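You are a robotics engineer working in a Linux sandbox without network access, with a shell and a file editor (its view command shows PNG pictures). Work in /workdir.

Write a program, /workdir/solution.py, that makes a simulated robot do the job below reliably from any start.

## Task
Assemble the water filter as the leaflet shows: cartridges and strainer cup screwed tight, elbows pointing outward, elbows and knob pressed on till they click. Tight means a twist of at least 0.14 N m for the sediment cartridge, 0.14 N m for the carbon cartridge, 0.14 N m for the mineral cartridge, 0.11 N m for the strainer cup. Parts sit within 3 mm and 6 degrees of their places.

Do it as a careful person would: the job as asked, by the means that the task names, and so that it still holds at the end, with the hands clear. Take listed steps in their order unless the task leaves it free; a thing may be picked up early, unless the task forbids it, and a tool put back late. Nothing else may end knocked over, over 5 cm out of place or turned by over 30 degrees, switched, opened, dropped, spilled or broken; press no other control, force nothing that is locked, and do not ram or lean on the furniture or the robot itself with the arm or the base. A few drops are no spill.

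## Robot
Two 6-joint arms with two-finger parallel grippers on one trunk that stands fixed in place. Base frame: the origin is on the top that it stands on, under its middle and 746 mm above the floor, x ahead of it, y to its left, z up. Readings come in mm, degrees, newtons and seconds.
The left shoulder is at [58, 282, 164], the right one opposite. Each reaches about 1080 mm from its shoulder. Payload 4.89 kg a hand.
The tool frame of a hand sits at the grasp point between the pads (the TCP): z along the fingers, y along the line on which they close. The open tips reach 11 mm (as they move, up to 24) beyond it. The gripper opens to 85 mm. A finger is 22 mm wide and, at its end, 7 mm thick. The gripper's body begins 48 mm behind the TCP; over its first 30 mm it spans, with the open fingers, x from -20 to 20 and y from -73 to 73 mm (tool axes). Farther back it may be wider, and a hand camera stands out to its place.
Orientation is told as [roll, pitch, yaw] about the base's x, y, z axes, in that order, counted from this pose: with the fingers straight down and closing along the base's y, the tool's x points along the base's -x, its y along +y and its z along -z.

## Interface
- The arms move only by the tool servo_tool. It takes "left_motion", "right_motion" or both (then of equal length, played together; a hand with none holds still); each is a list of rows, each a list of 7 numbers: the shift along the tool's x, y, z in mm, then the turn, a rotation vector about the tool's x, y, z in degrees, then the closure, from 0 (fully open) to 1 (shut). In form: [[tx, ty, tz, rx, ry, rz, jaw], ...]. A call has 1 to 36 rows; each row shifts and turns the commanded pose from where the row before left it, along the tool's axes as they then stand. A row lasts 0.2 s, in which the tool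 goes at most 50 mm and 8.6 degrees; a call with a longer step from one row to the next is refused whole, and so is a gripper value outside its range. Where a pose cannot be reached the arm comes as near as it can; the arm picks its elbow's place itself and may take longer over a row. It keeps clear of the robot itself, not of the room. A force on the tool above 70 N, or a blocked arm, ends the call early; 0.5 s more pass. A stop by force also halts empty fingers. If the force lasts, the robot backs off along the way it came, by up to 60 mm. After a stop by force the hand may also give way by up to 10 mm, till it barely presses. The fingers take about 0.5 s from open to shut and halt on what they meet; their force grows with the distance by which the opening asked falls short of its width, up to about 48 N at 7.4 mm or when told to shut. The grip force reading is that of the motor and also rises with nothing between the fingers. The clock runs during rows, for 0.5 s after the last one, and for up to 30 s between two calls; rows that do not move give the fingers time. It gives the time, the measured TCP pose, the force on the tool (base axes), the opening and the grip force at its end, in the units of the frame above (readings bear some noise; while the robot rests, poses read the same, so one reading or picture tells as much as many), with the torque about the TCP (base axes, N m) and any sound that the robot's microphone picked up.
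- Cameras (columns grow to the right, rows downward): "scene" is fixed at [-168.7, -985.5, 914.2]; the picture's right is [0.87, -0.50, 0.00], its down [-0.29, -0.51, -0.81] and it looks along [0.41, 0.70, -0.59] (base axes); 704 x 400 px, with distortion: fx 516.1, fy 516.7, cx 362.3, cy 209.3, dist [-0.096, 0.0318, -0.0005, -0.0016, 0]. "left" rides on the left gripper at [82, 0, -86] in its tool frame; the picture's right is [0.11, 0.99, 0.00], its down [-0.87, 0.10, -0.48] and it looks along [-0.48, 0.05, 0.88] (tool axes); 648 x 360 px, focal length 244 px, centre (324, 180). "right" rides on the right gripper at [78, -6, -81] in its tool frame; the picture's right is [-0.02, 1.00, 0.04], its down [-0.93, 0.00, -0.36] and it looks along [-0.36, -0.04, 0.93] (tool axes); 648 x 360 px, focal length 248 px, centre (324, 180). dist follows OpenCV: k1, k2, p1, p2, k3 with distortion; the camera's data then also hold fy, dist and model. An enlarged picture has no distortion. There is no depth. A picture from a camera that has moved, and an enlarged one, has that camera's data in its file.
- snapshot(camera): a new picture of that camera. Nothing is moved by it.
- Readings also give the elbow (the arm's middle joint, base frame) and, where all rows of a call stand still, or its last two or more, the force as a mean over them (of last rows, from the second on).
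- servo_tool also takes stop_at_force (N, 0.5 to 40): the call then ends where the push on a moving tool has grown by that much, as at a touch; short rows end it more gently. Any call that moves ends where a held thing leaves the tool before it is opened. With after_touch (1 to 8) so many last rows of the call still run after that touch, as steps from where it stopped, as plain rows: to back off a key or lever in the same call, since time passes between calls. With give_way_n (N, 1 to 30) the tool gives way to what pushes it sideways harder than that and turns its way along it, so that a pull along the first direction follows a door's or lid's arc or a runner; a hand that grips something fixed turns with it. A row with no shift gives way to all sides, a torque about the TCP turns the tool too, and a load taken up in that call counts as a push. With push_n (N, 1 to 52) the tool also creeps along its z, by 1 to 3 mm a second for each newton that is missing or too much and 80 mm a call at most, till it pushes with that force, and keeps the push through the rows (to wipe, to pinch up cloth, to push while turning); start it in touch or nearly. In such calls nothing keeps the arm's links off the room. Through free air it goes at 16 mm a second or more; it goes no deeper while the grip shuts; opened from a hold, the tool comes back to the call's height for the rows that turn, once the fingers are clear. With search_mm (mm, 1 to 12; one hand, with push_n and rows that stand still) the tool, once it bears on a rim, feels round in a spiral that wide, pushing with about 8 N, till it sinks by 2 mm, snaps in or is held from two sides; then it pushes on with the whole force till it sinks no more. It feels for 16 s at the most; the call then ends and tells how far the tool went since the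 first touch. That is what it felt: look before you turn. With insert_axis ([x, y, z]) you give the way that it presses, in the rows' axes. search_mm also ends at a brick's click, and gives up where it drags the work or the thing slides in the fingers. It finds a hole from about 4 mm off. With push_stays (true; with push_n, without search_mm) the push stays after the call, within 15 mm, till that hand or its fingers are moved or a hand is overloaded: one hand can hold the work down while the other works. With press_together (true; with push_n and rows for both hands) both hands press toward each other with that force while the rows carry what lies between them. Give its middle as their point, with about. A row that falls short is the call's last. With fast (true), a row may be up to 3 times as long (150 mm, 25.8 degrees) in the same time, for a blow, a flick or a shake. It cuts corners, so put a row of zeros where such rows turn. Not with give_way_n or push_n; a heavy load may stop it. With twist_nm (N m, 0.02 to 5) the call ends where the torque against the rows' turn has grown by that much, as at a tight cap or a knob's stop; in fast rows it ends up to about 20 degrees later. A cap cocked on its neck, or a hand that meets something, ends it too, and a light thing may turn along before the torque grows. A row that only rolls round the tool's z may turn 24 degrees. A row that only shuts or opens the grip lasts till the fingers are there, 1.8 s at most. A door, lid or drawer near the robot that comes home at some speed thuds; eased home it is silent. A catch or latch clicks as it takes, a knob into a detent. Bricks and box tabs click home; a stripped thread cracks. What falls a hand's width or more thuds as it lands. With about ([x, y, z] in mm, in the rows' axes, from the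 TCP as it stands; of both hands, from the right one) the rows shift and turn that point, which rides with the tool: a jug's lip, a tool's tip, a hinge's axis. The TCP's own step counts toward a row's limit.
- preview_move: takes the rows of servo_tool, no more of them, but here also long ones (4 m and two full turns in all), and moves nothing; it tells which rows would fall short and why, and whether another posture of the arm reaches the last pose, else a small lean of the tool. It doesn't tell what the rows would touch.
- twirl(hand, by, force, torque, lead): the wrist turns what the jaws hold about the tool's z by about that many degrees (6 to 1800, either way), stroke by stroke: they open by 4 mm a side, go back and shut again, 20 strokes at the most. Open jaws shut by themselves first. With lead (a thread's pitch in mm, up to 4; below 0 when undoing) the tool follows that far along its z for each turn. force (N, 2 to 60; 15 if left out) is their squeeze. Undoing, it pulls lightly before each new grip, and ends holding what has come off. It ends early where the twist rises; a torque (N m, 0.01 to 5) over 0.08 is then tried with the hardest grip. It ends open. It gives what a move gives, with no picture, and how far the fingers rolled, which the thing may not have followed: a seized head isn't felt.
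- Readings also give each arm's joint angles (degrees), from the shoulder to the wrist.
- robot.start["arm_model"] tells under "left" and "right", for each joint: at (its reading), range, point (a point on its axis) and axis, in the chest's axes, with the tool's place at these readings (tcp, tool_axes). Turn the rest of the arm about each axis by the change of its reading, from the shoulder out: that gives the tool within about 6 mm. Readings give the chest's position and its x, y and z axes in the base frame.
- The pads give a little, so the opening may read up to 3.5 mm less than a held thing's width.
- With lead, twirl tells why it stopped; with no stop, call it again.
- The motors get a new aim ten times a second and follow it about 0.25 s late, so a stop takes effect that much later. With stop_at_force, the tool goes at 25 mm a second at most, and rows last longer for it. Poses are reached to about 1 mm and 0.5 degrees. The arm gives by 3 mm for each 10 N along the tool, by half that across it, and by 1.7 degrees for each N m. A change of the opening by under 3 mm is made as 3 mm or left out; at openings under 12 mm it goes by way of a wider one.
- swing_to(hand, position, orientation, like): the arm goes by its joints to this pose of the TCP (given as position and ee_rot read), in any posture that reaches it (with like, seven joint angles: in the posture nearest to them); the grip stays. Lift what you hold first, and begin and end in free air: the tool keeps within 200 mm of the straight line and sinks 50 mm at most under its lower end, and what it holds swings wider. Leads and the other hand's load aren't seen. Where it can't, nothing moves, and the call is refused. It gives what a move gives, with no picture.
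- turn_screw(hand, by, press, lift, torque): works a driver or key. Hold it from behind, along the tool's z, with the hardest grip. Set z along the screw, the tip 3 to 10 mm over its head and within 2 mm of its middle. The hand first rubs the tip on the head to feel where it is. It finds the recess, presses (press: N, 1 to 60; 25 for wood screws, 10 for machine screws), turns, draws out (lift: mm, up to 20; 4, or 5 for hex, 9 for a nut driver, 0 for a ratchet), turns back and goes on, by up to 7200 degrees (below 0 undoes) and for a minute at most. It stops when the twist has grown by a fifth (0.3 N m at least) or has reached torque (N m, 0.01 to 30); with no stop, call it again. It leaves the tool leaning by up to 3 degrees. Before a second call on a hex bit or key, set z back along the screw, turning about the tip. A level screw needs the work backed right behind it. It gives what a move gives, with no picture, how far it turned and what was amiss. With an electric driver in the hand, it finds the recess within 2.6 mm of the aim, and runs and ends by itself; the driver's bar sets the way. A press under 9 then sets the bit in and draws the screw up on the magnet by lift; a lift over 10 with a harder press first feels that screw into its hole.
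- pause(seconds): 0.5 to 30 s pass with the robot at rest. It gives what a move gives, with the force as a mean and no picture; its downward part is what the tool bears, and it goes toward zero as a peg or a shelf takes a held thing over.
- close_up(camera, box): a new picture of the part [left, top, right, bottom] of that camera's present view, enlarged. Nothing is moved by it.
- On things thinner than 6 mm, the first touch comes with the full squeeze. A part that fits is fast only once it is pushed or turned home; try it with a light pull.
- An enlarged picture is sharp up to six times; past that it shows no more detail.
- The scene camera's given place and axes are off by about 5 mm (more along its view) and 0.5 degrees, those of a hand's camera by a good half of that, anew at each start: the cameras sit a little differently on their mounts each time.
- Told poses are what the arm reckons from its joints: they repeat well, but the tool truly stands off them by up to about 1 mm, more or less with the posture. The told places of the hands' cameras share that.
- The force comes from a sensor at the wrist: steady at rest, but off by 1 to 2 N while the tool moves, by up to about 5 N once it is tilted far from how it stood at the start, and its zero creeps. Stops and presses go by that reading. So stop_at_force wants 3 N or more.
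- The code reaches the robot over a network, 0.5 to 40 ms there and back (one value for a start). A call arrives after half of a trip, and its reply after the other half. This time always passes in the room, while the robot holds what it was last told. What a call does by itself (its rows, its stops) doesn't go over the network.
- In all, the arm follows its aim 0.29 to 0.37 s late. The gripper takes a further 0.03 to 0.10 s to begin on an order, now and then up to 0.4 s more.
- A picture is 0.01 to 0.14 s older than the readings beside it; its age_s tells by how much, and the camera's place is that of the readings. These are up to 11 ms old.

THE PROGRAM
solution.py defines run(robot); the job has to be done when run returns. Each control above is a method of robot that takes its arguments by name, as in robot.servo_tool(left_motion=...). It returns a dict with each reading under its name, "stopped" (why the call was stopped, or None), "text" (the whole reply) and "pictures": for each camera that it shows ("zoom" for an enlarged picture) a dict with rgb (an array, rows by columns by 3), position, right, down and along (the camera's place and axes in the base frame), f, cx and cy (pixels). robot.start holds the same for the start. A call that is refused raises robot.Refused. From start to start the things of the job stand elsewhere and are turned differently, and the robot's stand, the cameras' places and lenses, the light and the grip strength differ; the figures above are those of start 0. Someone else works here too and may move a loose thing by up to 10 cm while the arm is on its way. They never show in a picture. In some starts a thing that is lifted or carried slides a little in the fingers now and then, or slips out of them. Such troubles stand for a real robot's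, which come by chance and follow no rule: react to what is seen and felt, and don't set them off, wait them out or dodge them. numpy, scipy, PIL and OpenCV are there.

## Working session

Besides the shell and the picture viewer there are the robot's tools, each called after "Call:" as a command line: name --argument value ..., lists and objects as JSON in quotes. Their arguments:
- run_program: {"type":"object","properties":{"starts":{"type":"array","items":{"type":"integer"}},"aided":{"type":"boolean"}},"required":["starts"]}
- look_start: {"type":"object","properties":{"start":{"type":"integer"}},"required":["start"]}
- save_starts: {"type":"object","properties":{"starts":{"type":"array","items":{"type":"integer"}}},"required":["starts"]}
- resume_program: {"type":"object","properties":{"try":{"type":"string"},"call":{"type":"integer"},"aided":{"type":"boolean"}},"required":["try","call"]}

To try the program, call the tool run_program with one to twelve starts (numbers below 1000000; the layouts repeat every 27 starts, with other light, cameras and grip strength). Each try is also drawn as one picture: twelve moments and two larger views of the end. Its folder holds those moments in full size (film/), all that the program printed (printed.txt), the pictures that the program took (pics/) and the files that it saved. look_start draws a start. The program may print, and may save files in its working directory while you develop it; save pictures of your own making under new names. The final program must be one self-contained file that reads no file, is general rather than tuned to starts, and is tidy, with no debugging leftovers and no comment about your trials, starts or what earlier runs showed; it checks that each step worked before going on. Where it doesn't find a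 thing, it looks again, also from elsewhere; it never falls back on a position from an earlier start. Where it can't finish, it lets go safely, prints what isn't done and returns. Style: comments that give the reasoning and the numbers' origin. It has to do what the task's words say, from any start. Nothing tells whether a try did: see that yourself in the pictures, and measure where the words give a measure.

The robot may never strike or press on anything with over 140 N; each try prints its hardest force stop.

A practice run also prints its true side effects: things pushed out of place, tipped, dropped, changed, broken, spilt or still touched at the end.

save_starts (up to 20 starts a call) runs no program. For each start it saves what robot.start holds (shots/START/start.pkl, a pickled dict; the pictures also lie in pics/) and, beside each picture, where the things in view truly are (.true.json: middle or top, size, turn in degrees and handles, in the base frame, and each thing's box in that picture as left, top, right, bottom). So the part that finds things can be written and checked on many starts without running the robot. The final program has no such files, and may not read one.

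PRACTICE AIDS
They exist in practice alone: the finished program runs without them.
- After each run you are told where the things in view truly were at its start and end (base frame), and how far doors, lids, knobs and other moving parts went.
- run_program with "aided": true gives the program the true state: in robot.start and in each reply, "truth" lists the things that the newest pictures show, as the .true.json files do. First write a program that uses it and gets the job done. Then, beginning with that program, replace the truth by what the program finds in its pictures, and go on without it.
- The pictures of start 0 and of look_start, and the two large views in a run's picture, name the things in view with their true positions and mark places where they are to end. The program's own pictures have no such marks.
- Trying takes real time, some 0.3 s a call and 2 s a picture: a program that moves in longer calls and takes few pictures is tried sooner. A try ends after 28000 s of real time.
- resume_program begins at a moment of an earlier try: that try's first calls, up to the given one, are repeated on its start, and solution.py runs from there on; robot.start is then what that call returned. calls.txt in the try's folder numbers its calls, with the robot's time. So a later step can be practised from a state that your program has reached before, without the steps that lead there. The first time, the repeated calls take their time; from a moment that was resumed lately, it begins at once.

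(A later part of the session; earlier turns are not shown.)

Call:
run_program --starts '[0,1,2,3,4,5,6,8,9,10,12,17]' --aided true

```text
start 0: the program ran to its end; ended at 70 s after 86 calls; force stops 0; side effects: none; picture: runs/011_start0/film.png
truly, at the start (base frame, mm): filter manifold middle [309.0, -2.0, 20.0], turned -70.0 degrees; mesh strainer middle [475.0, -176.0, 11.0], turned 179.0 degrees; sediment cartridge middle [324.0, 240.0, 28.0], turned 23.0 degrees; carbon cartridge middle [422.0, 214.0, 28.0], turned -57.0 degrees; mineral cartridge middle [220.0, 213.0, 61.0], turned -12.0 degrees; strainer cup middle [299.0, -188.0, 21.0], turned 100.0 degrees; red elbow middle [465.0, -276.0, 5.0], turned -78.0 degrees; blue elbow middle [396.0, -221.0, 14.0], turned 94.0 degrees; flow knob middle [247.0, -242.0, 17.0], turned 75.0 degrees; water filter leaflet middle [591.0, 4.0, 127.0], turned -86.0 degrees; cartridge board middle [305.0, 219.0, 3.0], turned -86.0 degrees
truly, at the end (base frame, mm): filter manifold middle [309.0, -2.0, 20.0], turned -70.0 degrees; mesh strainer middle [475.0, -176.0, 11.0], turned 179.0 degrees; sediment cartridge middle [324.0, 240.0, 28.0], turned 23.0 degrees; carbon cartridge middle [422.0, 214.0, 28.0], turned -57.0 degrees; mineral cartridge middle [220.0, 213.0, 61.0], turned -12.0 degrees; strainer cup middle [299.0, -188.0, 21.0], turned 100.0 degrees; red elbow middle [465.0, -276.0, 5.0], turned -78.0 degrees; blue elbow middle [396.0, -221.0, 14.0], turned 94.0 degrees; flow knob middle [247.0, -242.0, 17.0], turned 75.0 degrees; fittings board middle [330.0, -255.0, 3.0], turned -86.0 degrees

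start 1: the program ran to its end; ended at 66 s after 90 calls; force stops 0; side effects: none; picture: runs/011_start1/film.png
truly, at the start (base frame, mm): filter manifold middle [212.0, -68.0, 25.0], turned 178.0 degrees; mesh strainer middle [291.0, -269.0, 25.0], turned -180.0 degrees; sediment cartridge middle [228.0, 225.0, 67.0], turned 131.0 degrees; carbon cartridge middle [330.0, 246.0, 34.0], turned -116.0 degrees; mineral cartridge middle [151.0, 177.0, 33.0], turned 153.0 degrees; strainer cup middle [259.0, -217.0, 26.0], turned -165.0 degrees; red elbow middle [163.0, -205.0, 19.0], turned -153.0 degrees; blue elbow middle [363.0, -279.0, 10.0], turned 148.0 degrees; flow knob middle [160.0, -327.0, 22.0], turned 80.0 degrees; water filter leaflet middle [524.0, 0.0, 131.0], turned -96.0 degrees; fittings board middle [224.0, -255.0, 8.0], turned -84.0 degrees
truly, at the end (base frame, mm): filter manifold middle [212.0, -68.0, 25.0], turned 178.0 degrees; mesh strainer middle [291.0, -269.0, 25.0], turned -180.0 degrees; sediment cartridge middle [228.0, 225.0, 67.0], turned 131.0 degrees; carbon cartridge middle [330.0, 246.0, 34.0], turned -116.0 degrees; mineral cartridge middle [151.0, 177.0, 33.0], turned 153.0 degrees; strainer cup middle [259.0, -217.0, 26.0], turned -165.0 degrees; red elbow middle [163.0, -205.0, 19.0], turned -153.0 degrees; blue elbow middle [363.0, -279.0, 10.0], turned 148.0 degrees; flow knob middle [160.0, -327.0, 22.0], turned 80.0 degrees; fittings board middle [224.0, -255.0, 8.0], turned -84.0 degrees

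start 2: the program ran to its end; ended at 70 s after 86 calls; force stops 0; side effects: none; picture: runs/011_start2/film.png
truly, at the start (base frame, mm): filter manifold middle [250.0, 117.0, 22.0], turned 3.0 degrees; mesh strainer middle [295.0, -39.0, 22.0], turned -8.0 degrees; sediment cartridge middle [259.0, 354.0, 60.0], turned 87.0 degrees; carbon cartridge middle [410.0, 252.0, 20.0], turned -51.0 degrees; mineral cartridge middle [179.0, 290.0, 27.0], turned -43.0 degrees; strainer cup middle [368.0, -37.0, 22.0], turned -62.0 degrees; red elbow middle [448.0, -101.0, 7.0], turned 82.0 degrees; blue elbow middle [421.0, -177.0, 7.0], turned -122.0 degrees; flow knob middle [287.0, -172.0, 19.0], turned 26.0 degrees; water filter leaflet middle [571.0, 147.0, 129.0], turned -83.0 degrees; fittings board middle [303.0, -104.0, 5.0], turned -78.0 degrees; cartridge board middle [259.0, 354.0, 5.0], turned -90.0 degrees
truly, at the end (base frame, mm): filter manifold middle [250.0, 117.0, 22.0], turned 3.0 degrees; mesh strainer middle [295.0, -39.0, 22.0], turned -8.0 degrees; sediment cartridge middle [259.0, 354.0, 60.0], turned 87.0 degrees; carbon cartridge middle [410.0, 252.0, 20.0], turned -51.0 degrees; mineral cartridge middle [179.0, 290.0, 27.0], turned -43.0 degrees; strainer cup middle [368.0, -37.0, 22.0], turned -62.0 degrees; red elbow middle [448.0, -101.0, 7.0], turned 82.0 degrees; blue elbow middle [421.0, -177.0, 7.0], turned -122.0 degrees; flow knob middle [287.0, -172.0, 19.0], turned 26.0 degrees; fittings board middle [303.0, -104.0, 5.0], turned -78.0 degrees

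start 3: the program ran to its end; ended at 67 s after 90 calls; force stops 0; side effects: none; picture: runs/011_start3/film.png
truly, at the start (base frame, mm): filter manifold middle [290.0, 2.0, 20.0], turned 81.0 degrees; mesh strainer middle [276.0, -278.0, 20.0], turned 119.0 degrees; sediment cartridge middle [174.0, 224.0, 28.0], turned 76.0 degrees; carbon cartridge middle [274.0, 297.0, 28.0], turned 103.0 degrees; mineral cartridge middle [390.0, 217.0, 28.0], turned 179.0 degrees; strainer cup middle [223.0, -161.0, 21.0], turned -17.0 degrees; red elbow middle [280.0, -225.0, 14.0], turned -125.0 degrees; blue elbow middle [357.0, -281.0, 6.0], turned 16.0 degrees; flow knob middle [136.0, -278.0, 17.0], turned 165.0 degrees; water filter leaflet middle [539.0, 48.0, 128.0], turned -97.0 degrees; cartridge board middle [284.0, 251.0, 4.0], turned -89.0 degrees
truly, at the end (base frame, mm): filter manifold middle [290.0, 2.0, 20.0], turned 81.0 degrees; mesh strainer middle [276.0, -278.0, 20.0], turned 119.0 degrees; sediment cartridge middle [174.0, 224.0, 28.0], turned 76.0 degrees; carbon cartridge middle [274.0, 297.0, 28.0], turned 103.0 degrees; mineral cartridge middle [390.0, 217.0, 28.0], turned 179.0 degrees; strainer cup middle [223.0, -161.0, 21.0], turned -17.0 degrees; red elbow middle [280.0, -225.0, 14.0], turned -125.0 degrees; blue elbow middle [357.0, -281.0, 6.0], turned 16.0 degrees; flow knob middle [136.0, -278.0, 17.0], turned 165.0 degrees; fittings board middle [217.0, -222.0, 4.0], turned -97.0 degrees

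start 4: the program ran to its end; ended at 69 s after 90 calls; force stops 0; side effects: none; picture: runs/011_start4/film.png
truly, at the start (base frame, mm): filter manifold middle [279.0, 88.0, 24.0], turned 85.0 degrees; mesh strainer middle [404.0, -92.0, 15.0], turned 4.0 degrees; sediment cartridge middle [347.0, 333.0, 31.0], turned -10.0 degrees; carbon cartridge middle [426.0, 301.0, 62.0], turned 83.0 degrees; mineral cartridge middle [268.0, 283.0, 31.0], turned -180.0 degrees; strainer cup middle [302.0, -60.0, 15.0], turned 81.0 degrees; red elbow middle [333.0, -189.0, 18.0], turned -172.0 degrees; blue elbow middle [440.0, -144.0, 9.0], turned 8.0 degrees; flow knob middle [233.0, -236.0, 21.0], turned -127.0 degrees; water filter leaflet middle [606.0, 127.0, 131.0], turned -93.0 degrees; cartridge board middle [345.0, 304.0, 7.0], turned -92.0 degrees; fittings board middle [295.0, -168.0, 7.0], turned -94.0 degrees
truly, at the end (base frame, mm): filter manifold middle [279.0, 88.0, 24.0], turned 85.0 degrees; mesh strainer middle [404.0, -92.0, 15.0], turned 4.0 degrees; sediment cartridge middle [347.0, 333.0, 31.0], turned -10.0 degrees; carbon cartridge middle [426.0, 301.0, 62.0], turned 83.0 degrees; mineral cartridge middle [268.0, 283.0, 31.0], turned -180.0 degrees; strainer cup middle [302.0, -60.0, 15.0], turned 81.0 degrees; red elbow middle [333.0, -189.0, 18.0], turned -172.0 degrees; blue elbow middle [440.0, -144.0, 9.0], turned 8.0 degrees; flow knob middle [233.0, -236.0, 21.0], turned -127.0 degrees; fittings board middle [295.0, -168.0, 7.0], turned -94.0 degrees

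start 5: the program ran to its end; ended at 68 s after 88 calls; force stops 0; side effects: none; picture: runs/011_start5/film.png
truly, at the start (base frame, mm): filter manifold middle [327.0, 51.0, 16.0], turned -7.0 degrees; mesh strainer middle [226.0, -71.0, 16.0], turned -118.0 degrees; sediment cartridge middle [359.0, 311.0, 24.0], turned 170.0 degrees; carbon cartridge middle [444.0, 381.0, 24.0], turned 167.0 degrees; mineral cartridge middle [244.0, 322.0, 24.0], turned 59.0 degrees; strainer cup middle [460.0, -149.0, 12.0], turned 91.0 degrees; red elbow middle [419.0, -115.0, 6.0], turned 60.0 degrees; blue elbow middle [309.0, -79.0, 10.0], turned -66.0 degrees; flow knob middle [210.0, -167.0, 13.0], turned -59.0 degrees; water filter leaflet middle [600.0, 93.0, 124.0], turned -94.0 degrees; fittings board middle [306.0, -133.0, 0.0], turned -96.0 degrees
truly, at the end (base frame, mm): filter manifold middle [327.0, 51.0, 16.0], turned -7.0 degrees; mesh strainer middle [226.0, -71.0, 16.0], turned -118.0 degrees; sediment cartridge middle [359.0, 311.0, 24.0], turned 170.0 degrees; carbon cartridge middle [444.0, 381.0, 24.0], turned 167.0 degrees; mineral cartridge middle [244.0, 322.0, 24.0], turned 59.0 degrees; strainer cup middle [460.0, -149.0, 12.0], turned 91.0 degrees; red elbow middle [419.0, -115.0, 6.0], turned 60.0 degrees; blue elbow middle [309.0, -79.0, 10.0], turned -66.0 degrees; flow knob middle [210.0, -167.0, 13.0], turned -59.0 degrees; fittings board middle [306.0, -133.0, 0.0], turned -96.0 degrees

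start 6: the program ran to its end; ended at 67 s after 90 calls; force stops 0; side effects: none; picture: runs/011_start6/film.png
truly, at the start (base frame, mm): filter manifold middle [310.0, -25.0, 18.0], turned -12.0 degrees; mesh strainer middle [466.0, -254.0, 18.0], turned 48.0 degrees; sediment cartridge middle [291.0, 234.0, 59.0], turned 32.0 degrees; carbon cartridge middle [370.0, 206.0, 27.0], turned 31.0 degrees; mineral cartridge middle [176.0, 115.0, 17.0], turned -113.0 degrees; strainer cup middle [321.0, -192.0, 19.0], turned -63.0 degrees; red elbow middle [513.0, -224.0, 3.0], turned 157.0 degrees; blue elbow middle [508.0, -275.0, 3.0], turned 124.0 degrees; flow knob middle [246.0, -251.0, 5.0], turned 7.0 degrees; water filter leaflet middle [595.0, 136.0, 124.0], turned -81.0 degrees; cartridge board middle [291.0, 234.0, 1.0], turned -80.0 degrees; fittings board middle [378.0, -247.0, 1.0], turned -93.0 degrees
truly, at the end (base frame, mm): filter manifold middle [310.0, -25.0, 18.0], turned -12.0 degrees; mesh strainer middle [466.0, -254.0, 18.0], turned 48.0 degrees; sediment cartridge middle [291.0, 234.0, 59.0], turned 32.0 degrees; carbon cartridge middle [370.0, 206.0, 27.0], turned 31.0 degrees; mineral cartridge middle [176.0, 115.0, 17.0], turned -113.0 degrees; strainer cup middle [321.0, -192.0, 19.0], turned -63.0 degrees; red elbow middle [513.0, -224.0, 3.0], turned 157.0 degrees; blue elbow middle [508.0, -275.0, 3.0], turned 124.0 degrees; flow knob middle [246.0, -251.0, 5.0], turned 7.0 degrees; fittings board middle [378.0, -247.0, 1.0], turned -93.0 degrees

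start 8: the program ran to its end; ended at 70 s after 90 calls; force stops 0; side effects: none; picture: runs/011_start8/film.png
truly, at the start (base frame, mm): filter manifold middle [275.0, 138.0, 16.0], turned 180.0 degrees; mesh strainer middle [432.0, -131.0, 7.0], turned -142.0 degrees; sediment cartridge middle [324.0, 385.0, 24.0], turned -125.0 degrees; carbon cartridge middle [437.0, 288.0, 15.0], turned -157.0 degrees; mineral cartridge middle [224.0, 314.0, 23.0], turned 24.0 degrees; strainer cup middle [344.0, -25.0, 8.0], turned 1.0 degrees; red elbow middle [396.0, -202.0, 3.0], turned -67.0 degrees; blue elbow middle [324.0, -91.0, 10.0], turned -162.0 degrees; flow knob middle [251.0, -185.0, 13.0], turned 113.0 degrees; water filter leaflet middle [580.0, 94.0, 124.0], turned -94.0 degrees; cartridge board middle [328.0, 352.0, 0.0], turned -85.0 degrees
truly, at the end (base frame, mm): filter manifold middle [275.0, 138.0, 16.0], turned 180.0 degrees; mesh strainer middle [432.0, -131.0, 7.0], turned -142.0 degrees; sediment cartridge middle [324.0, 385.0, 24.0], turned -125.0 degrees; carbon cartridge middle [437.0, 288.0, 15.0], turned -157.0 degrees; mineral cartridge middle [224.0, 314.0, 23.0], turned 24.0 degrees; strainer cup middle [344.0, -25.0, 8.0], turned 1.0 degrees; red elbow middle [396.0, -202.0, 3.0], turned -67.0 degrees; blue elbow middle [324.0, -91.0, 10.0], turned -162.0 degrees; flow knob middle [251.0, -185.0, 13.0], turned 113.0 degrees; fittings board middle [276.0, -146.0, 0.0], turned -93.0 degrees; water filter leaflet middle [580.0, 94.0, 124.0], turned -94.0 degrees

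start 9: the program ran to its end; ended at 68 s after 88 calls; force stops 0; side effects: none; picture: runs/011_start9/film.png
truly, at the start (base frame, mm): filter manifold middle [294.0, 21.0, 24.0], turned 177.0 degrees; mesh strainer middle [283.0, -200.0, 24.0], turned -113.0 degrees; sediment cartridge middle [310.0, 207.0, 32.0], turned 176.0 degrees; carbon cartridge middle [446.0, 271.0, 31.0], turned 180.0 degrees; mineral cartridge middle [199.0, 211.0, 28.0], turned 118.0 degrees; strainer cup middle [425.0, -234.0, 20.0], turned 97.0 degrees; red elbow middle [372.0, -268.0, 18.0], turned 109.0 degrees; blue elbow middle [324.0, -146.0, 15.0], turned -44.0 degrees; flow knob middle [236.0, -251.0, 21.0], turned 17.0 degrees; cartridge board middle [346.0, 239.0, 8.0], turned -86.0 degrees; water filter leaflet middle [580.0, -20.0, 133.0], turned -101.0 degrees; fittings board middle [282.0, -220.0, 8.0], turned -95.0 degrees
truly, at the end (base frame, mm): filter manifold middle [294.0, 21.0, 24.0], turned 177.0 degrees; mesh strainer middle [283.0, -200.0, 24.0], turned -113.0 degrees; sediment cartridge middle [310.0, 207.0, 32.0], turned 176.0 degrees; carbon cartridge middle [446.0, 271.0, 31.0], turned 180.0 degrees; mineral cartridge middle [199.0, 211.0, 28.0], turned 118.0 degrees; strainer cup middle [425.0, -234.0, 20.0], turned 97.0 degrees; red elbow middle [372.0, -268.0, 18.0], turned 109.0 degrees; blue elbow middle [324.0, -146.0, 15.0], turned -44.0 degrees; flow knob middle [236.0, -251.0, 21.0], turned 17.0 degrees; fittings board middle [282.0, -220.0, 8.0], turned -95.0 degrees; water filter leaflet middle [580.0, -20.0, 133.0], turned -101.0 degrees

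start 10: the program ran to its end; ended at 68 s after 86 calls; force stops 0; side effects: none; picture: runs/011_start10/film.png
truly, at the start (base frame, mm): filter manifold middle [282.0, 137.0, 20.0], turned 177.0 degrees; mesh strainer middle [339.0, -82.0, 20.0], turned -44.0 degrees; sediment cartridge middle [252.0, 353.0, 57.0], turned 61.0 degrees; carbon cartridge middle [368.0, 272.0, 20.0], turned -58.0 degrees; mineral cartridge middle [171.0, 312.0, 28.0], turned 41.0 degrees; strainer cup middle [431.0, -83.0, 17.0], turned 51.0 degrees; red elbow middle [265.0, -76.0, 15.0], turned 77.0 degrees; blue elbow middle [426.0, -149.0, 12.0], turned 2.0 degrees; flow knob middle [300.0, -143.0, 18.0], turned -126.0 degrees; water filter leaflet middle [555.0, 154.0, 130.0], turned -86.0 degrees; cartridge board middle [252.0, 353.0, 5.0], turned -75.0 degrees
truly, at the end (base frame, mm): filter manifold middle [282.0, 137.0, 20.0], turned 177.0 degrees; mesh strainer middle [339.0, -82.0, 20.0], turned -44.0 degrees; sediment cartridge middle [252.0, 353.0, 57.0], turned 61.0 degrees; carbon cartridge middle [368.0, 272.0, 20.0], turned -58.0 degrees; mineral cartridge middle [171.0, 312.0, 28.0], turned 41.0 degrees; strainer cup middle [431.0, -83.0, 17.0], turned 51.0 degrees; red elbow middle [265.0, -76.0, 15.0], turned 77.0 degrees; blue elbow middle [426.0, -149.0, 12.0], turned 2.0 degrees; flow knob middle [300.0, -143.0, 18.0], turned -126.0 degrees; fittings board middle [320.0, -125.0, 5.0], turned -86.0 degrees

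start 12: the program ran to its end; ended at 66 s after 90 calls; force stops 0; side effects: none; picture: runs/011_start12/film.png
truly, at the start (base frame, mm): filter manifold middle [251.0, -28.0, 21.0], turned -14.0 degrees; mesh strainer middle [411.0, -231.0, 12.0], turned -83.0 degrees; sediment cartridge middle [310.0, 181.0, 26.0], turned -24.0 degrees; carbon cartridge middle [401.0, 193.0, 28.0], turned 148.0 degrees; mineral cartridge middle [202.0, 257.0, 58.0], turned -55.0 degrees; strainer cup middle [308.0, -254.0, 21.0], turned 157.0 degrees; red elbow middle [377.0, -159.0, 6.0], turned -19.0 degrees; blue elbow middle [391.0, -285.0, 10.0], turned 56.0 degrees; flow knob middle [175.0, -277.0, 18.0], turned 136.0 degrees; water filter leaflet middle [571.0, -97.0, 129.0], turned -93.0 degrees; cartridge board middle [303.0, 238.0, 5.0], turned -94.0 degrees
truly, at the end (base frame, mm): filter manifold middle [251.0, -28.0, 21.0], turned -14.0 degrees; mesh strainer middle [411.0, -231.0, 12.0], turned -83.0 degrees; sediment cartridge middle [310.0, 181.0, 26.0], turned -24.0 degrees; carbon cartridge middle [401.0, 193.0, 28.0], turned 148.0 degrees; mineral cartridge middle [202.0, 257.0, 58.0], turned -55.0 degrees; strainer cup middle [308.0, -254.0, 21.0], turned 157.0 degrees; red elbow middle [377.0, -159.0, 6.0], turned -19.0 degrees; blue elbow middle [391.0, -285.0, 10.0], turned 56.0 degrees; flow knob middle [175.0, -277.0, 18.0], turned 136.0 degrees; fittings board middle [274.0, -254.0, 5.0], turned -88.0 degrees; water filter leaflet middle [571.0, -97.0, 129.0], turned -93.0 degrees

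start 17: the program ran to its end; ended at 68 s after 90 calls; force stops 0; side effects: none; picture: runs/011_start17/film.png
truly, at the start (base frame, mm): filter manifold middle [252.0, 28.0, 13.0], turned -180.0 degrees; mesh strainer middle [297.0, -240.0, 13.0], turned -86.0 degrees; sediment cartridge middle [309.0, 190.0, 21.0], turned 9.0 degrees; carbon cartridge middle [373.0, 360.0, 12.0], turned -88.0 degrees; mineral cartridge middle [53.0, 249.0, 12.0], turned -24.0 degrees; strainer cup middle [268.0, -120.0, 6.0], turned 76.0 degrees; red elbow middle [359.0, -227.0, 0.0], turned 126.0 degrees; blue elbow middle [358.0, -275.0, 0.0], turned -93.0 degrees; water filter leaflet middle [530.0, -38.0, 123.0], turned -98.0 degrees
truly, at the end (base frame, mm): filter manifold middle [252.0, 28.0, 13.0], turned -180.0 degrees; mesh strainer middle [297.0, -240.0, 13.0], turned -86.0 degrees; sediment cartridge middle [309.0, 190.0, 21.0], turned 9.0 degrees; carbon cartridge middle [373.0, 360.0, 12.0], turned -88.0 degrees; mineral cartridge middle [53.0, 249.0, 12.0], turned -24.0 degrees; strainer cup middle [268.0, -120.0, 6.0], turned 76.0 degrees; red elbow middle [359.0, -227.0, 0.0], turned 126.0 degrees; blue elbow middle [358.0, -275.0, 0.0], turned -93.0 degrees; flow knob middle [119.0, -272.0, 11.0], turned -61.0 degrees; fittings board middle [219.0, -223.0, -2.0], turned -96.0 degrees; water filter leaflet middle [530.0, -38.0, 123.0], turned -98.0 degrees
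```

```bash
cd /workdir; grep -H -e stopped -e 'no ' -e preview -e alt -e real runs/011*/log.txt | cut -c1-150; cat runs/011_start1/log.txt
```

```text
runs/011_start0/log.txt:  alt -15 0
runs/011_start0/log.txt:real 63.82225942611694
runs/011_start1/log.txt:  alt 15 0
runs/011_start1/log.txt:real 64.49554705619812
runs/011_start10/log.txt:  alt 15 0
runs/011_start10/log.txt:  alt -15 0
runs/011_start10/log.txt:real 62.662105083465576
runs/011_start12/log.txt:  alt 15 0
runs/011_start12/log.txt:  alt -15 0
runs/011_start12/log.txt:real 63.116724252700806
runs/011_start17/log.txt:  alt 15 0
runs/011_start17/log.txt:  alt -15 0
runs/011_start17/log.txt:real 63.62812352180481
runs/011_start2/log.txt:  alt -15 0
runs/011_start2/log.txt:real 63.97757935523987
runs/011_start3/log.txt:  alt 15 0
runs/011_start3/log.txt:real 66.63607048988342
runs/011_start4/log.txt:  alt 15 0
runs/011_start4/log.txt:  alt -15 0
runs/011_start4/log.txt:real 63.14734148979187
runs/011_start5/log.txt:  alt 15 0
runs/011_start5/log.txt:  alt -15 0
runs/011_start5/log.txt:real 64.06831431388855
runs/011_start6/log.txt:  alt 15 0
runs/011_start6/log.txt:real 64.10889458656311
runs/011_start8/log.txt:  alt 15 0
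runs/011_start8/log.txt:  alt -15 0
runs/011_start8/log.txt:real 66.50142502784729
runs/011_start9/log.txt:  alt 15 0
runs/011_start9/log.txt:  alt -15 0
runs/011_start9/log.txt:real 64.39023733139038
right err 0.3 2 0.03 None
left err 0.7 2 0.02 None
left err 0.6 2 0.01 None
left err 1.6 2 0.03 None
left err 0.9 2 0.02 None
left err 0.8 2 0.02 None
left err 0.8 2 0.02 None
left err 1.0 2 0.02 None
left err 0.9 2 0.02 None
  alt 15 0
left err 0.6 2 0.02 None
left err 1.7 2 0.03 None
right err 1.5 2 0.05 None
right err 0.6 2 0.02 None
right err 0.6 2 0.02 None
right err 0.2 2 0.02 None
right err 1.1 2 0.02 None
right err 1.2 2 0.03 None
right err 0.7 2 0.02 None
real 64.49554705619812
```

```bash
cd /workdir && ls && cat src/a_head.py src/b_geom.py src/c_kin.py
```

```text
dev.py
exp
grid.py
mont.py
pics
runs
shots
solution.py
src
start0
tab.py
tri.py
"""Assembles the water filter in the order of its leaflet."""
import math

import cv2
import numpy as np
from scipy.spatial.transform import Rotation


# ---------------------------------------------------------------------------
# Poses (4 x 4 matrices in the base frame; mm and degrees throughout)
# ---------------------------------------------------------------------------

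X, Y, Z = np.eye(3)
DOWN = np.diag([-1.0, 1.0, -1.0])  # the tool's axes when its orientation reads zero


def unit(v):
    return v / np.maximum(np.linalg.norm(v, axis=-1, keepdims=True), 1e-9)


def rot(axis, degrees):
    return cv2.Rodrigues(unit(np.asarray(axis, float)) * math.radians(degrees))[0]


def pose(turn=np.eye(3), place=(0, 0, 0)):
    frame = np.eye(4)
    frame[:3, :3], frame[:3, 3] = turn, place
    return frame


def inverse(frame):
    return pose(frame[:3, :3].T, -frame[:3, :3].T @ frame[:3, 3])


def carry(frame, points):
    """Points given in a frame, told in the frame's parent."""
    return np.asarray(points, float) @ frame[:3, :3].T + frame[:3, 3]


def shifted(frame, by):
    return pose(frame[:3, :3], frame[:3, 3] + by)


def turned(frame, turn, about):
    return pose(turn @ frame[:3, :3], about + turn @ (frame[:3, 3] - about))


def turn_vector(turn):
    return Rotation.from_matrix(turn).as_rotvec(degrees=True)


def angle_between(a, b):
    return math.degrees(math.acos(np.clip(unit(a) @ unit(b), -1, 1)))


def turn_onto(a, b):
    """The smallest turn that takes direction a to direction b."""
    return rot(np.cross(a, b), angle_between(a, b))


def heading(v):
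    return math.degrees(math.atan2(v[1], v[0]))


def wrapped(degrees):
    return (degrees + 180) % 360 - 180


def lattice(*axes):
    return np.stack(np.meshgrid(*axes, indexing="ij"), -1).reshape(-1, len(axes)).astype(float)


def spaced(low, high, step):
    """Even steps from low to high, both included, none longer than step."""
    return np.linspace(low, high, math.ceil(np.linalg.norm(np.subtract(high, low)) / step) + 1)


# ---------------------------------------------------------------------------
# The arms: joints, and the room that links and gripper take
# ---------------------------------------------------------------------------

HANDS = ("left", "right")
OTHER = {"left": "right", "right": "left"}
SIDE = {"left": 1, "right": -1}
MIRROR = {hand: np.diag([1.0, SIDE[hand], 1.0]) for hand in HANDS}

# The left arm, as robot.start["arm_model"] describes it; the right one is its mirror image.
ARM_ROOT = np.array([60.0, 420.0, 164.0])
UPPER_ARM, FOREARM, WRIST_LINK, TOOL_LENGTH = 425.0, 392.0, 100.0, 242.0
UPPER_ARM_ASIDE, FOREARM_ASIDE, WRIST_ASIDE = 138.0, 7.0, 134.0
# The model's ranges less a reserve. The fifth joint stays off 0 and 180, where the wrist locks.
JOINT_LOW = np.array([-120.0, -70.0, 12.0, -60.0, 22.0, -172.0])
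JOINT_HIGH = np.array([120.0, 105.0, 160.0, 265.0, 158.0, 172.0])


def arm_frames(joints):
    """Of the left arm: its plane's axes, the elbow and wrist in them, and the wrist's axes."""
    lean, bend = np.radians([joints[1], joints[1] + joints[2]])
    plane = rot(Z, -joints[0])
    elbow = UPPER_ARM * np.array([math.sin(lean), 0, math.cos(lean)])
    wrist = elbow + FOREARM * np.array([math.sin(bend), 0, math.cos(bend)])
    return plane, elbow, wrist, plane @ rot(Y, joints[1] + joints[2] - joints[3])


def tool_pose(hand, joints):
    plane, _, wrist, axes = arm_frames(joints)
    turn = axes @ rot(X, joints[4] - 90) @ rot(Z, joints[5]) @ DOWN
    place = (ARM_ROOT + plane @ (wrist - WRIST_ASIDE * Y) + WRIST_LINK * axes[:, 0]
             + TOOL_LENGTH * turn[:, 2])
    return pose(MIRROR[hand] @ turn @ MIRROR[hand], MIRROR[hand] @ place)


def joints_for(hand, tool):
    """The joint angles for a tool pose, elbow up and wrist unflipped; None if out of reach."""
    turn = MIRROR[hand] @ tool[:3, :3] @ MIRROR[hand]
    centre = MIRROR[hand] @ tool[:3, 3] - TOOL_LENGTH * turn[:, 2] - ARM_ROOT
    ahead_squared = centre[0] ** 2 + centre[1] ** 2 - WRIST_ASIDE ** 2
    if ahead_squared < 100.0 ** 2:  # nearer to its own axis the first joint would whip round
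        return None
    ahead = math.sqrt(ahead_squared)
    swivel = heading(centre) + heading([ahead, WRIST_ASIDE])
    rest = rot(Z, -swivel) @ turn @ DOWN
    pitch = math.atan2(rest[0, 2], rest[2, 2])
    out, up = ahead - WRIST_LINK * math.cos(pitch), centre[2] + WRIST_LINK * math.sin(pitch)
    cosine = (out ** 2 + up ** 2 - UPPER_ARM ** 2 - FOREARM ** 2) / (2 * UPPER_ARM * FOREARM)
    if abs(cosine) > 1:
        return None
    bend = math.acos(cosine)
    lean = math.atan2(out, up) - math.atan2(FOREARM * math.sin(bend), UPPER_ARM + FOREARM * cosine)
    joints = np.degrees([math.radians(wrapped(-swivel)), lean, bend, lean + bend - pitch,
                         math.acos(np.clip(rest[1, 2], -1, 1)), math.atan2(rest[1, 0], rest[1, 1])])
    return joints if np.all((joints >= JOINT_LOW) & (joints <= JOINT_HIGH)) else None


def tip_reach(opening):
    """How far the fingertips stand beyond the TCP. They swing on links of 57 mm; this gives
    the data sheet's 11 mm when open and 24 mm when shut."""
    return math.sqrt(57.15 ** 2 - (opening / 2 - 5.5) ** 2) - 32.6


def gripper_boxes(opening, lens):
    """The gripper as boxes (low corner, high corner, safety margin) in the tool's axes, pads
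    first. Sizes are the data sheet's or were read off pictures of one hand by the other."""
    tip, half = tip_reach(opening), opening / 2
    finger = [((-11, half, tip - 38), (11, half + 7, tip), 0),  # pad
              ((-11, half + 7, tip - 38), (11, half + 13, tip - 6), 0),  # its backing
              ((-16, half, tip - 55), (16, half + 31, tip - 38), 2),  # knuckle
              ((-18, 0, -66), (18, max(half + 31, half / 2 + 50), min(tip - 55, -40)), 2),  # links
              ((-20, 0, -96), (20, 63 + half / 6, -66), 2)]  # cranks
    boxes = []
    for low, high, margin in finger:
        boxes.append((np.array(low, float), np.array(high, float), margin))
        boxes.append((np.array([low[0], -high[1], low[2]], float),
                      np.array([high[0], -low[1], high[2]], float), margin))
    boxes.append((np.array([-54.0, -16, -122]), np.array([-20.0, 16, -84]), 3))  # plug housing
    boxes.append((lens + [-40, -15, -38], lens + [17, 15, 3], 6))  # camera and bracket
    return boxes


def gripper_points(opening, lens):
    """Rows of (x, y, z, radius) that cover the gripper; close-set on the fingers."""
    rows = []
    for low, high, margin in gripper_boxes(opening, lens):
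        points = lattice(*(spaced(a, b, 12 if margin else 4.5) for a, b in zip(low, high)))
        points = points[np.any((points == low) | (points == high), axis=1)]
        rows.append(np.c_[points, np.full(len(points), margin)])
    rows.append([(0, 0, z, 41) for z in range(-118, -200, -16)])  # round body, 75 mm across
    return np.vstack(rows)


class Solid:
    """A box whose upright edges are rounded by `radius` and that is padded all round by `skin`.
    With no length and width it is a cylinder (radius) or a capsule (skin)."""

    def __init__(self, frame, half, radius=0.0, skin=0.0):
        self.frame, self.half, self.radius, self.skin = frame, np.array(half, float), radius, skin


def block(frame, low, high):
    return Solid(frame @ pose(place=np.add(low, high) / 2), np.subtract(high, low) / 2)


def drum(frame, radius, low, high):
    return Solid(frame @ pose(place=(low + high) / 2 * Z), (high - low) / 2 * Z, radius=radius)


def rod(a, b, radius):
    along = unit(b - a)
    across = unit(np.cross(along, [0.3, 0.5, 0.7]))
    frame = pose(np.c_[across, np.cross(along, across), along], (a + b) / 2)
    return Solid(frame, np.linalg.norm(b - a) / 2 * Z, skin=radius)


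class Obstacles:
    """Many solids, packed so that distances to all of them come from one array operation."""

    def __init__(self, solids):
        self.axes = np.array([s.frame[:3, :3] for s in solids], np.float32)
        self.origin = np.array([s.frame[:3, 3] @ s.frame[:3, :3] for s in solids], np.float32)
        self.half = np.array([s.half for s in solids], np.float32)
        self.radius = np.array([s.radius for s in solids], np.float32)
        self.skin = np.array([s.skin for s in solids], np.float32)

    def distances(self, points, which=slice(None)):
        """Signed distance of each solid (rows) to each point (columns)."""
        local = np.asarray(points, np.float32) @ self.axes[which] - self.origin[which, None]
        over = np.abs(local) - self.half[which, None]
        flat = corner_distance(over[..., 0], over[..., 1]) - self.radius[which, None]
        return corner_distance(flat, over[..., 2]) - self.skin[which, None]

    def gap(self, balls, enough=30.0):
        """The least room between these balls (x, y, z, radius) and the solids, up to `enough`."""
        middle = balls[:, :3].mean(axis=0)
        extent = (np.linalg.norm(balls[:, :3] - middle, axis=1) + balls[:, 3]).max()
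        near = self.distances(middle[None])[:, 0] < extent + enough
        if not near.any():
            return enough
        return min(enough, float((self.distances(balls[:, :3], near) - balls[:, 3]).min()))


def corner_distance(a, b):
    return np.sqrt(np.maximum(a, 0) ** 2 + np.maximum(b, 0) ** 2) + np.minimum(np.maximum(a, b), 0)


def arm_links(hand, joints):
    """The links as (end, end, radius): shoulder, upper arm, elbow, forearm, three of the wrist."""
    plane, elbow, wrist, axes = arm_frames(joints)

    def at(point, aside):
        return ARM_ROOT + plane @ (point - aside * Y)

    centre = at(wrist, WRIST_ASIDE) + WRIST_LINK * axes[:, 0]
    along = -(axes @ rot(X, joints[4] - 90))[:, 2]
    links = [(ARM_ROOT, at(0 * X, 160), 64),
             (at(0 * X, UPPER_ARM_ASIDE), at(elbow, UPPER_ARM_ASIDE), 54),
             (at(elbow, 160), at(elbow, FOREARM_ASIDE), 62),
             (at(elbow, FOREARM_ASIDE), at(wrist, FOREARM_ASIDE), 42),
             (at(wrist, -15), at(wrist, WRIST_ASIDE), 44),
             (at(wrist, WRIST_ASIDE) - 20 * axes[:, 0], centre, 44),
             (centre - 32 * along, centre + 50 * along, 44)]
    return [(MIRROR[hand] @ a, MIRROR[hand] @ b, radius) for a, b, radius in links]


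def link_balls(links):
    return np.vstack([np.c_[points, np.full(len(points), radius)]
                      for points, radius in ((spaced(a, b, 30), r) for a, b, r in links)])
```

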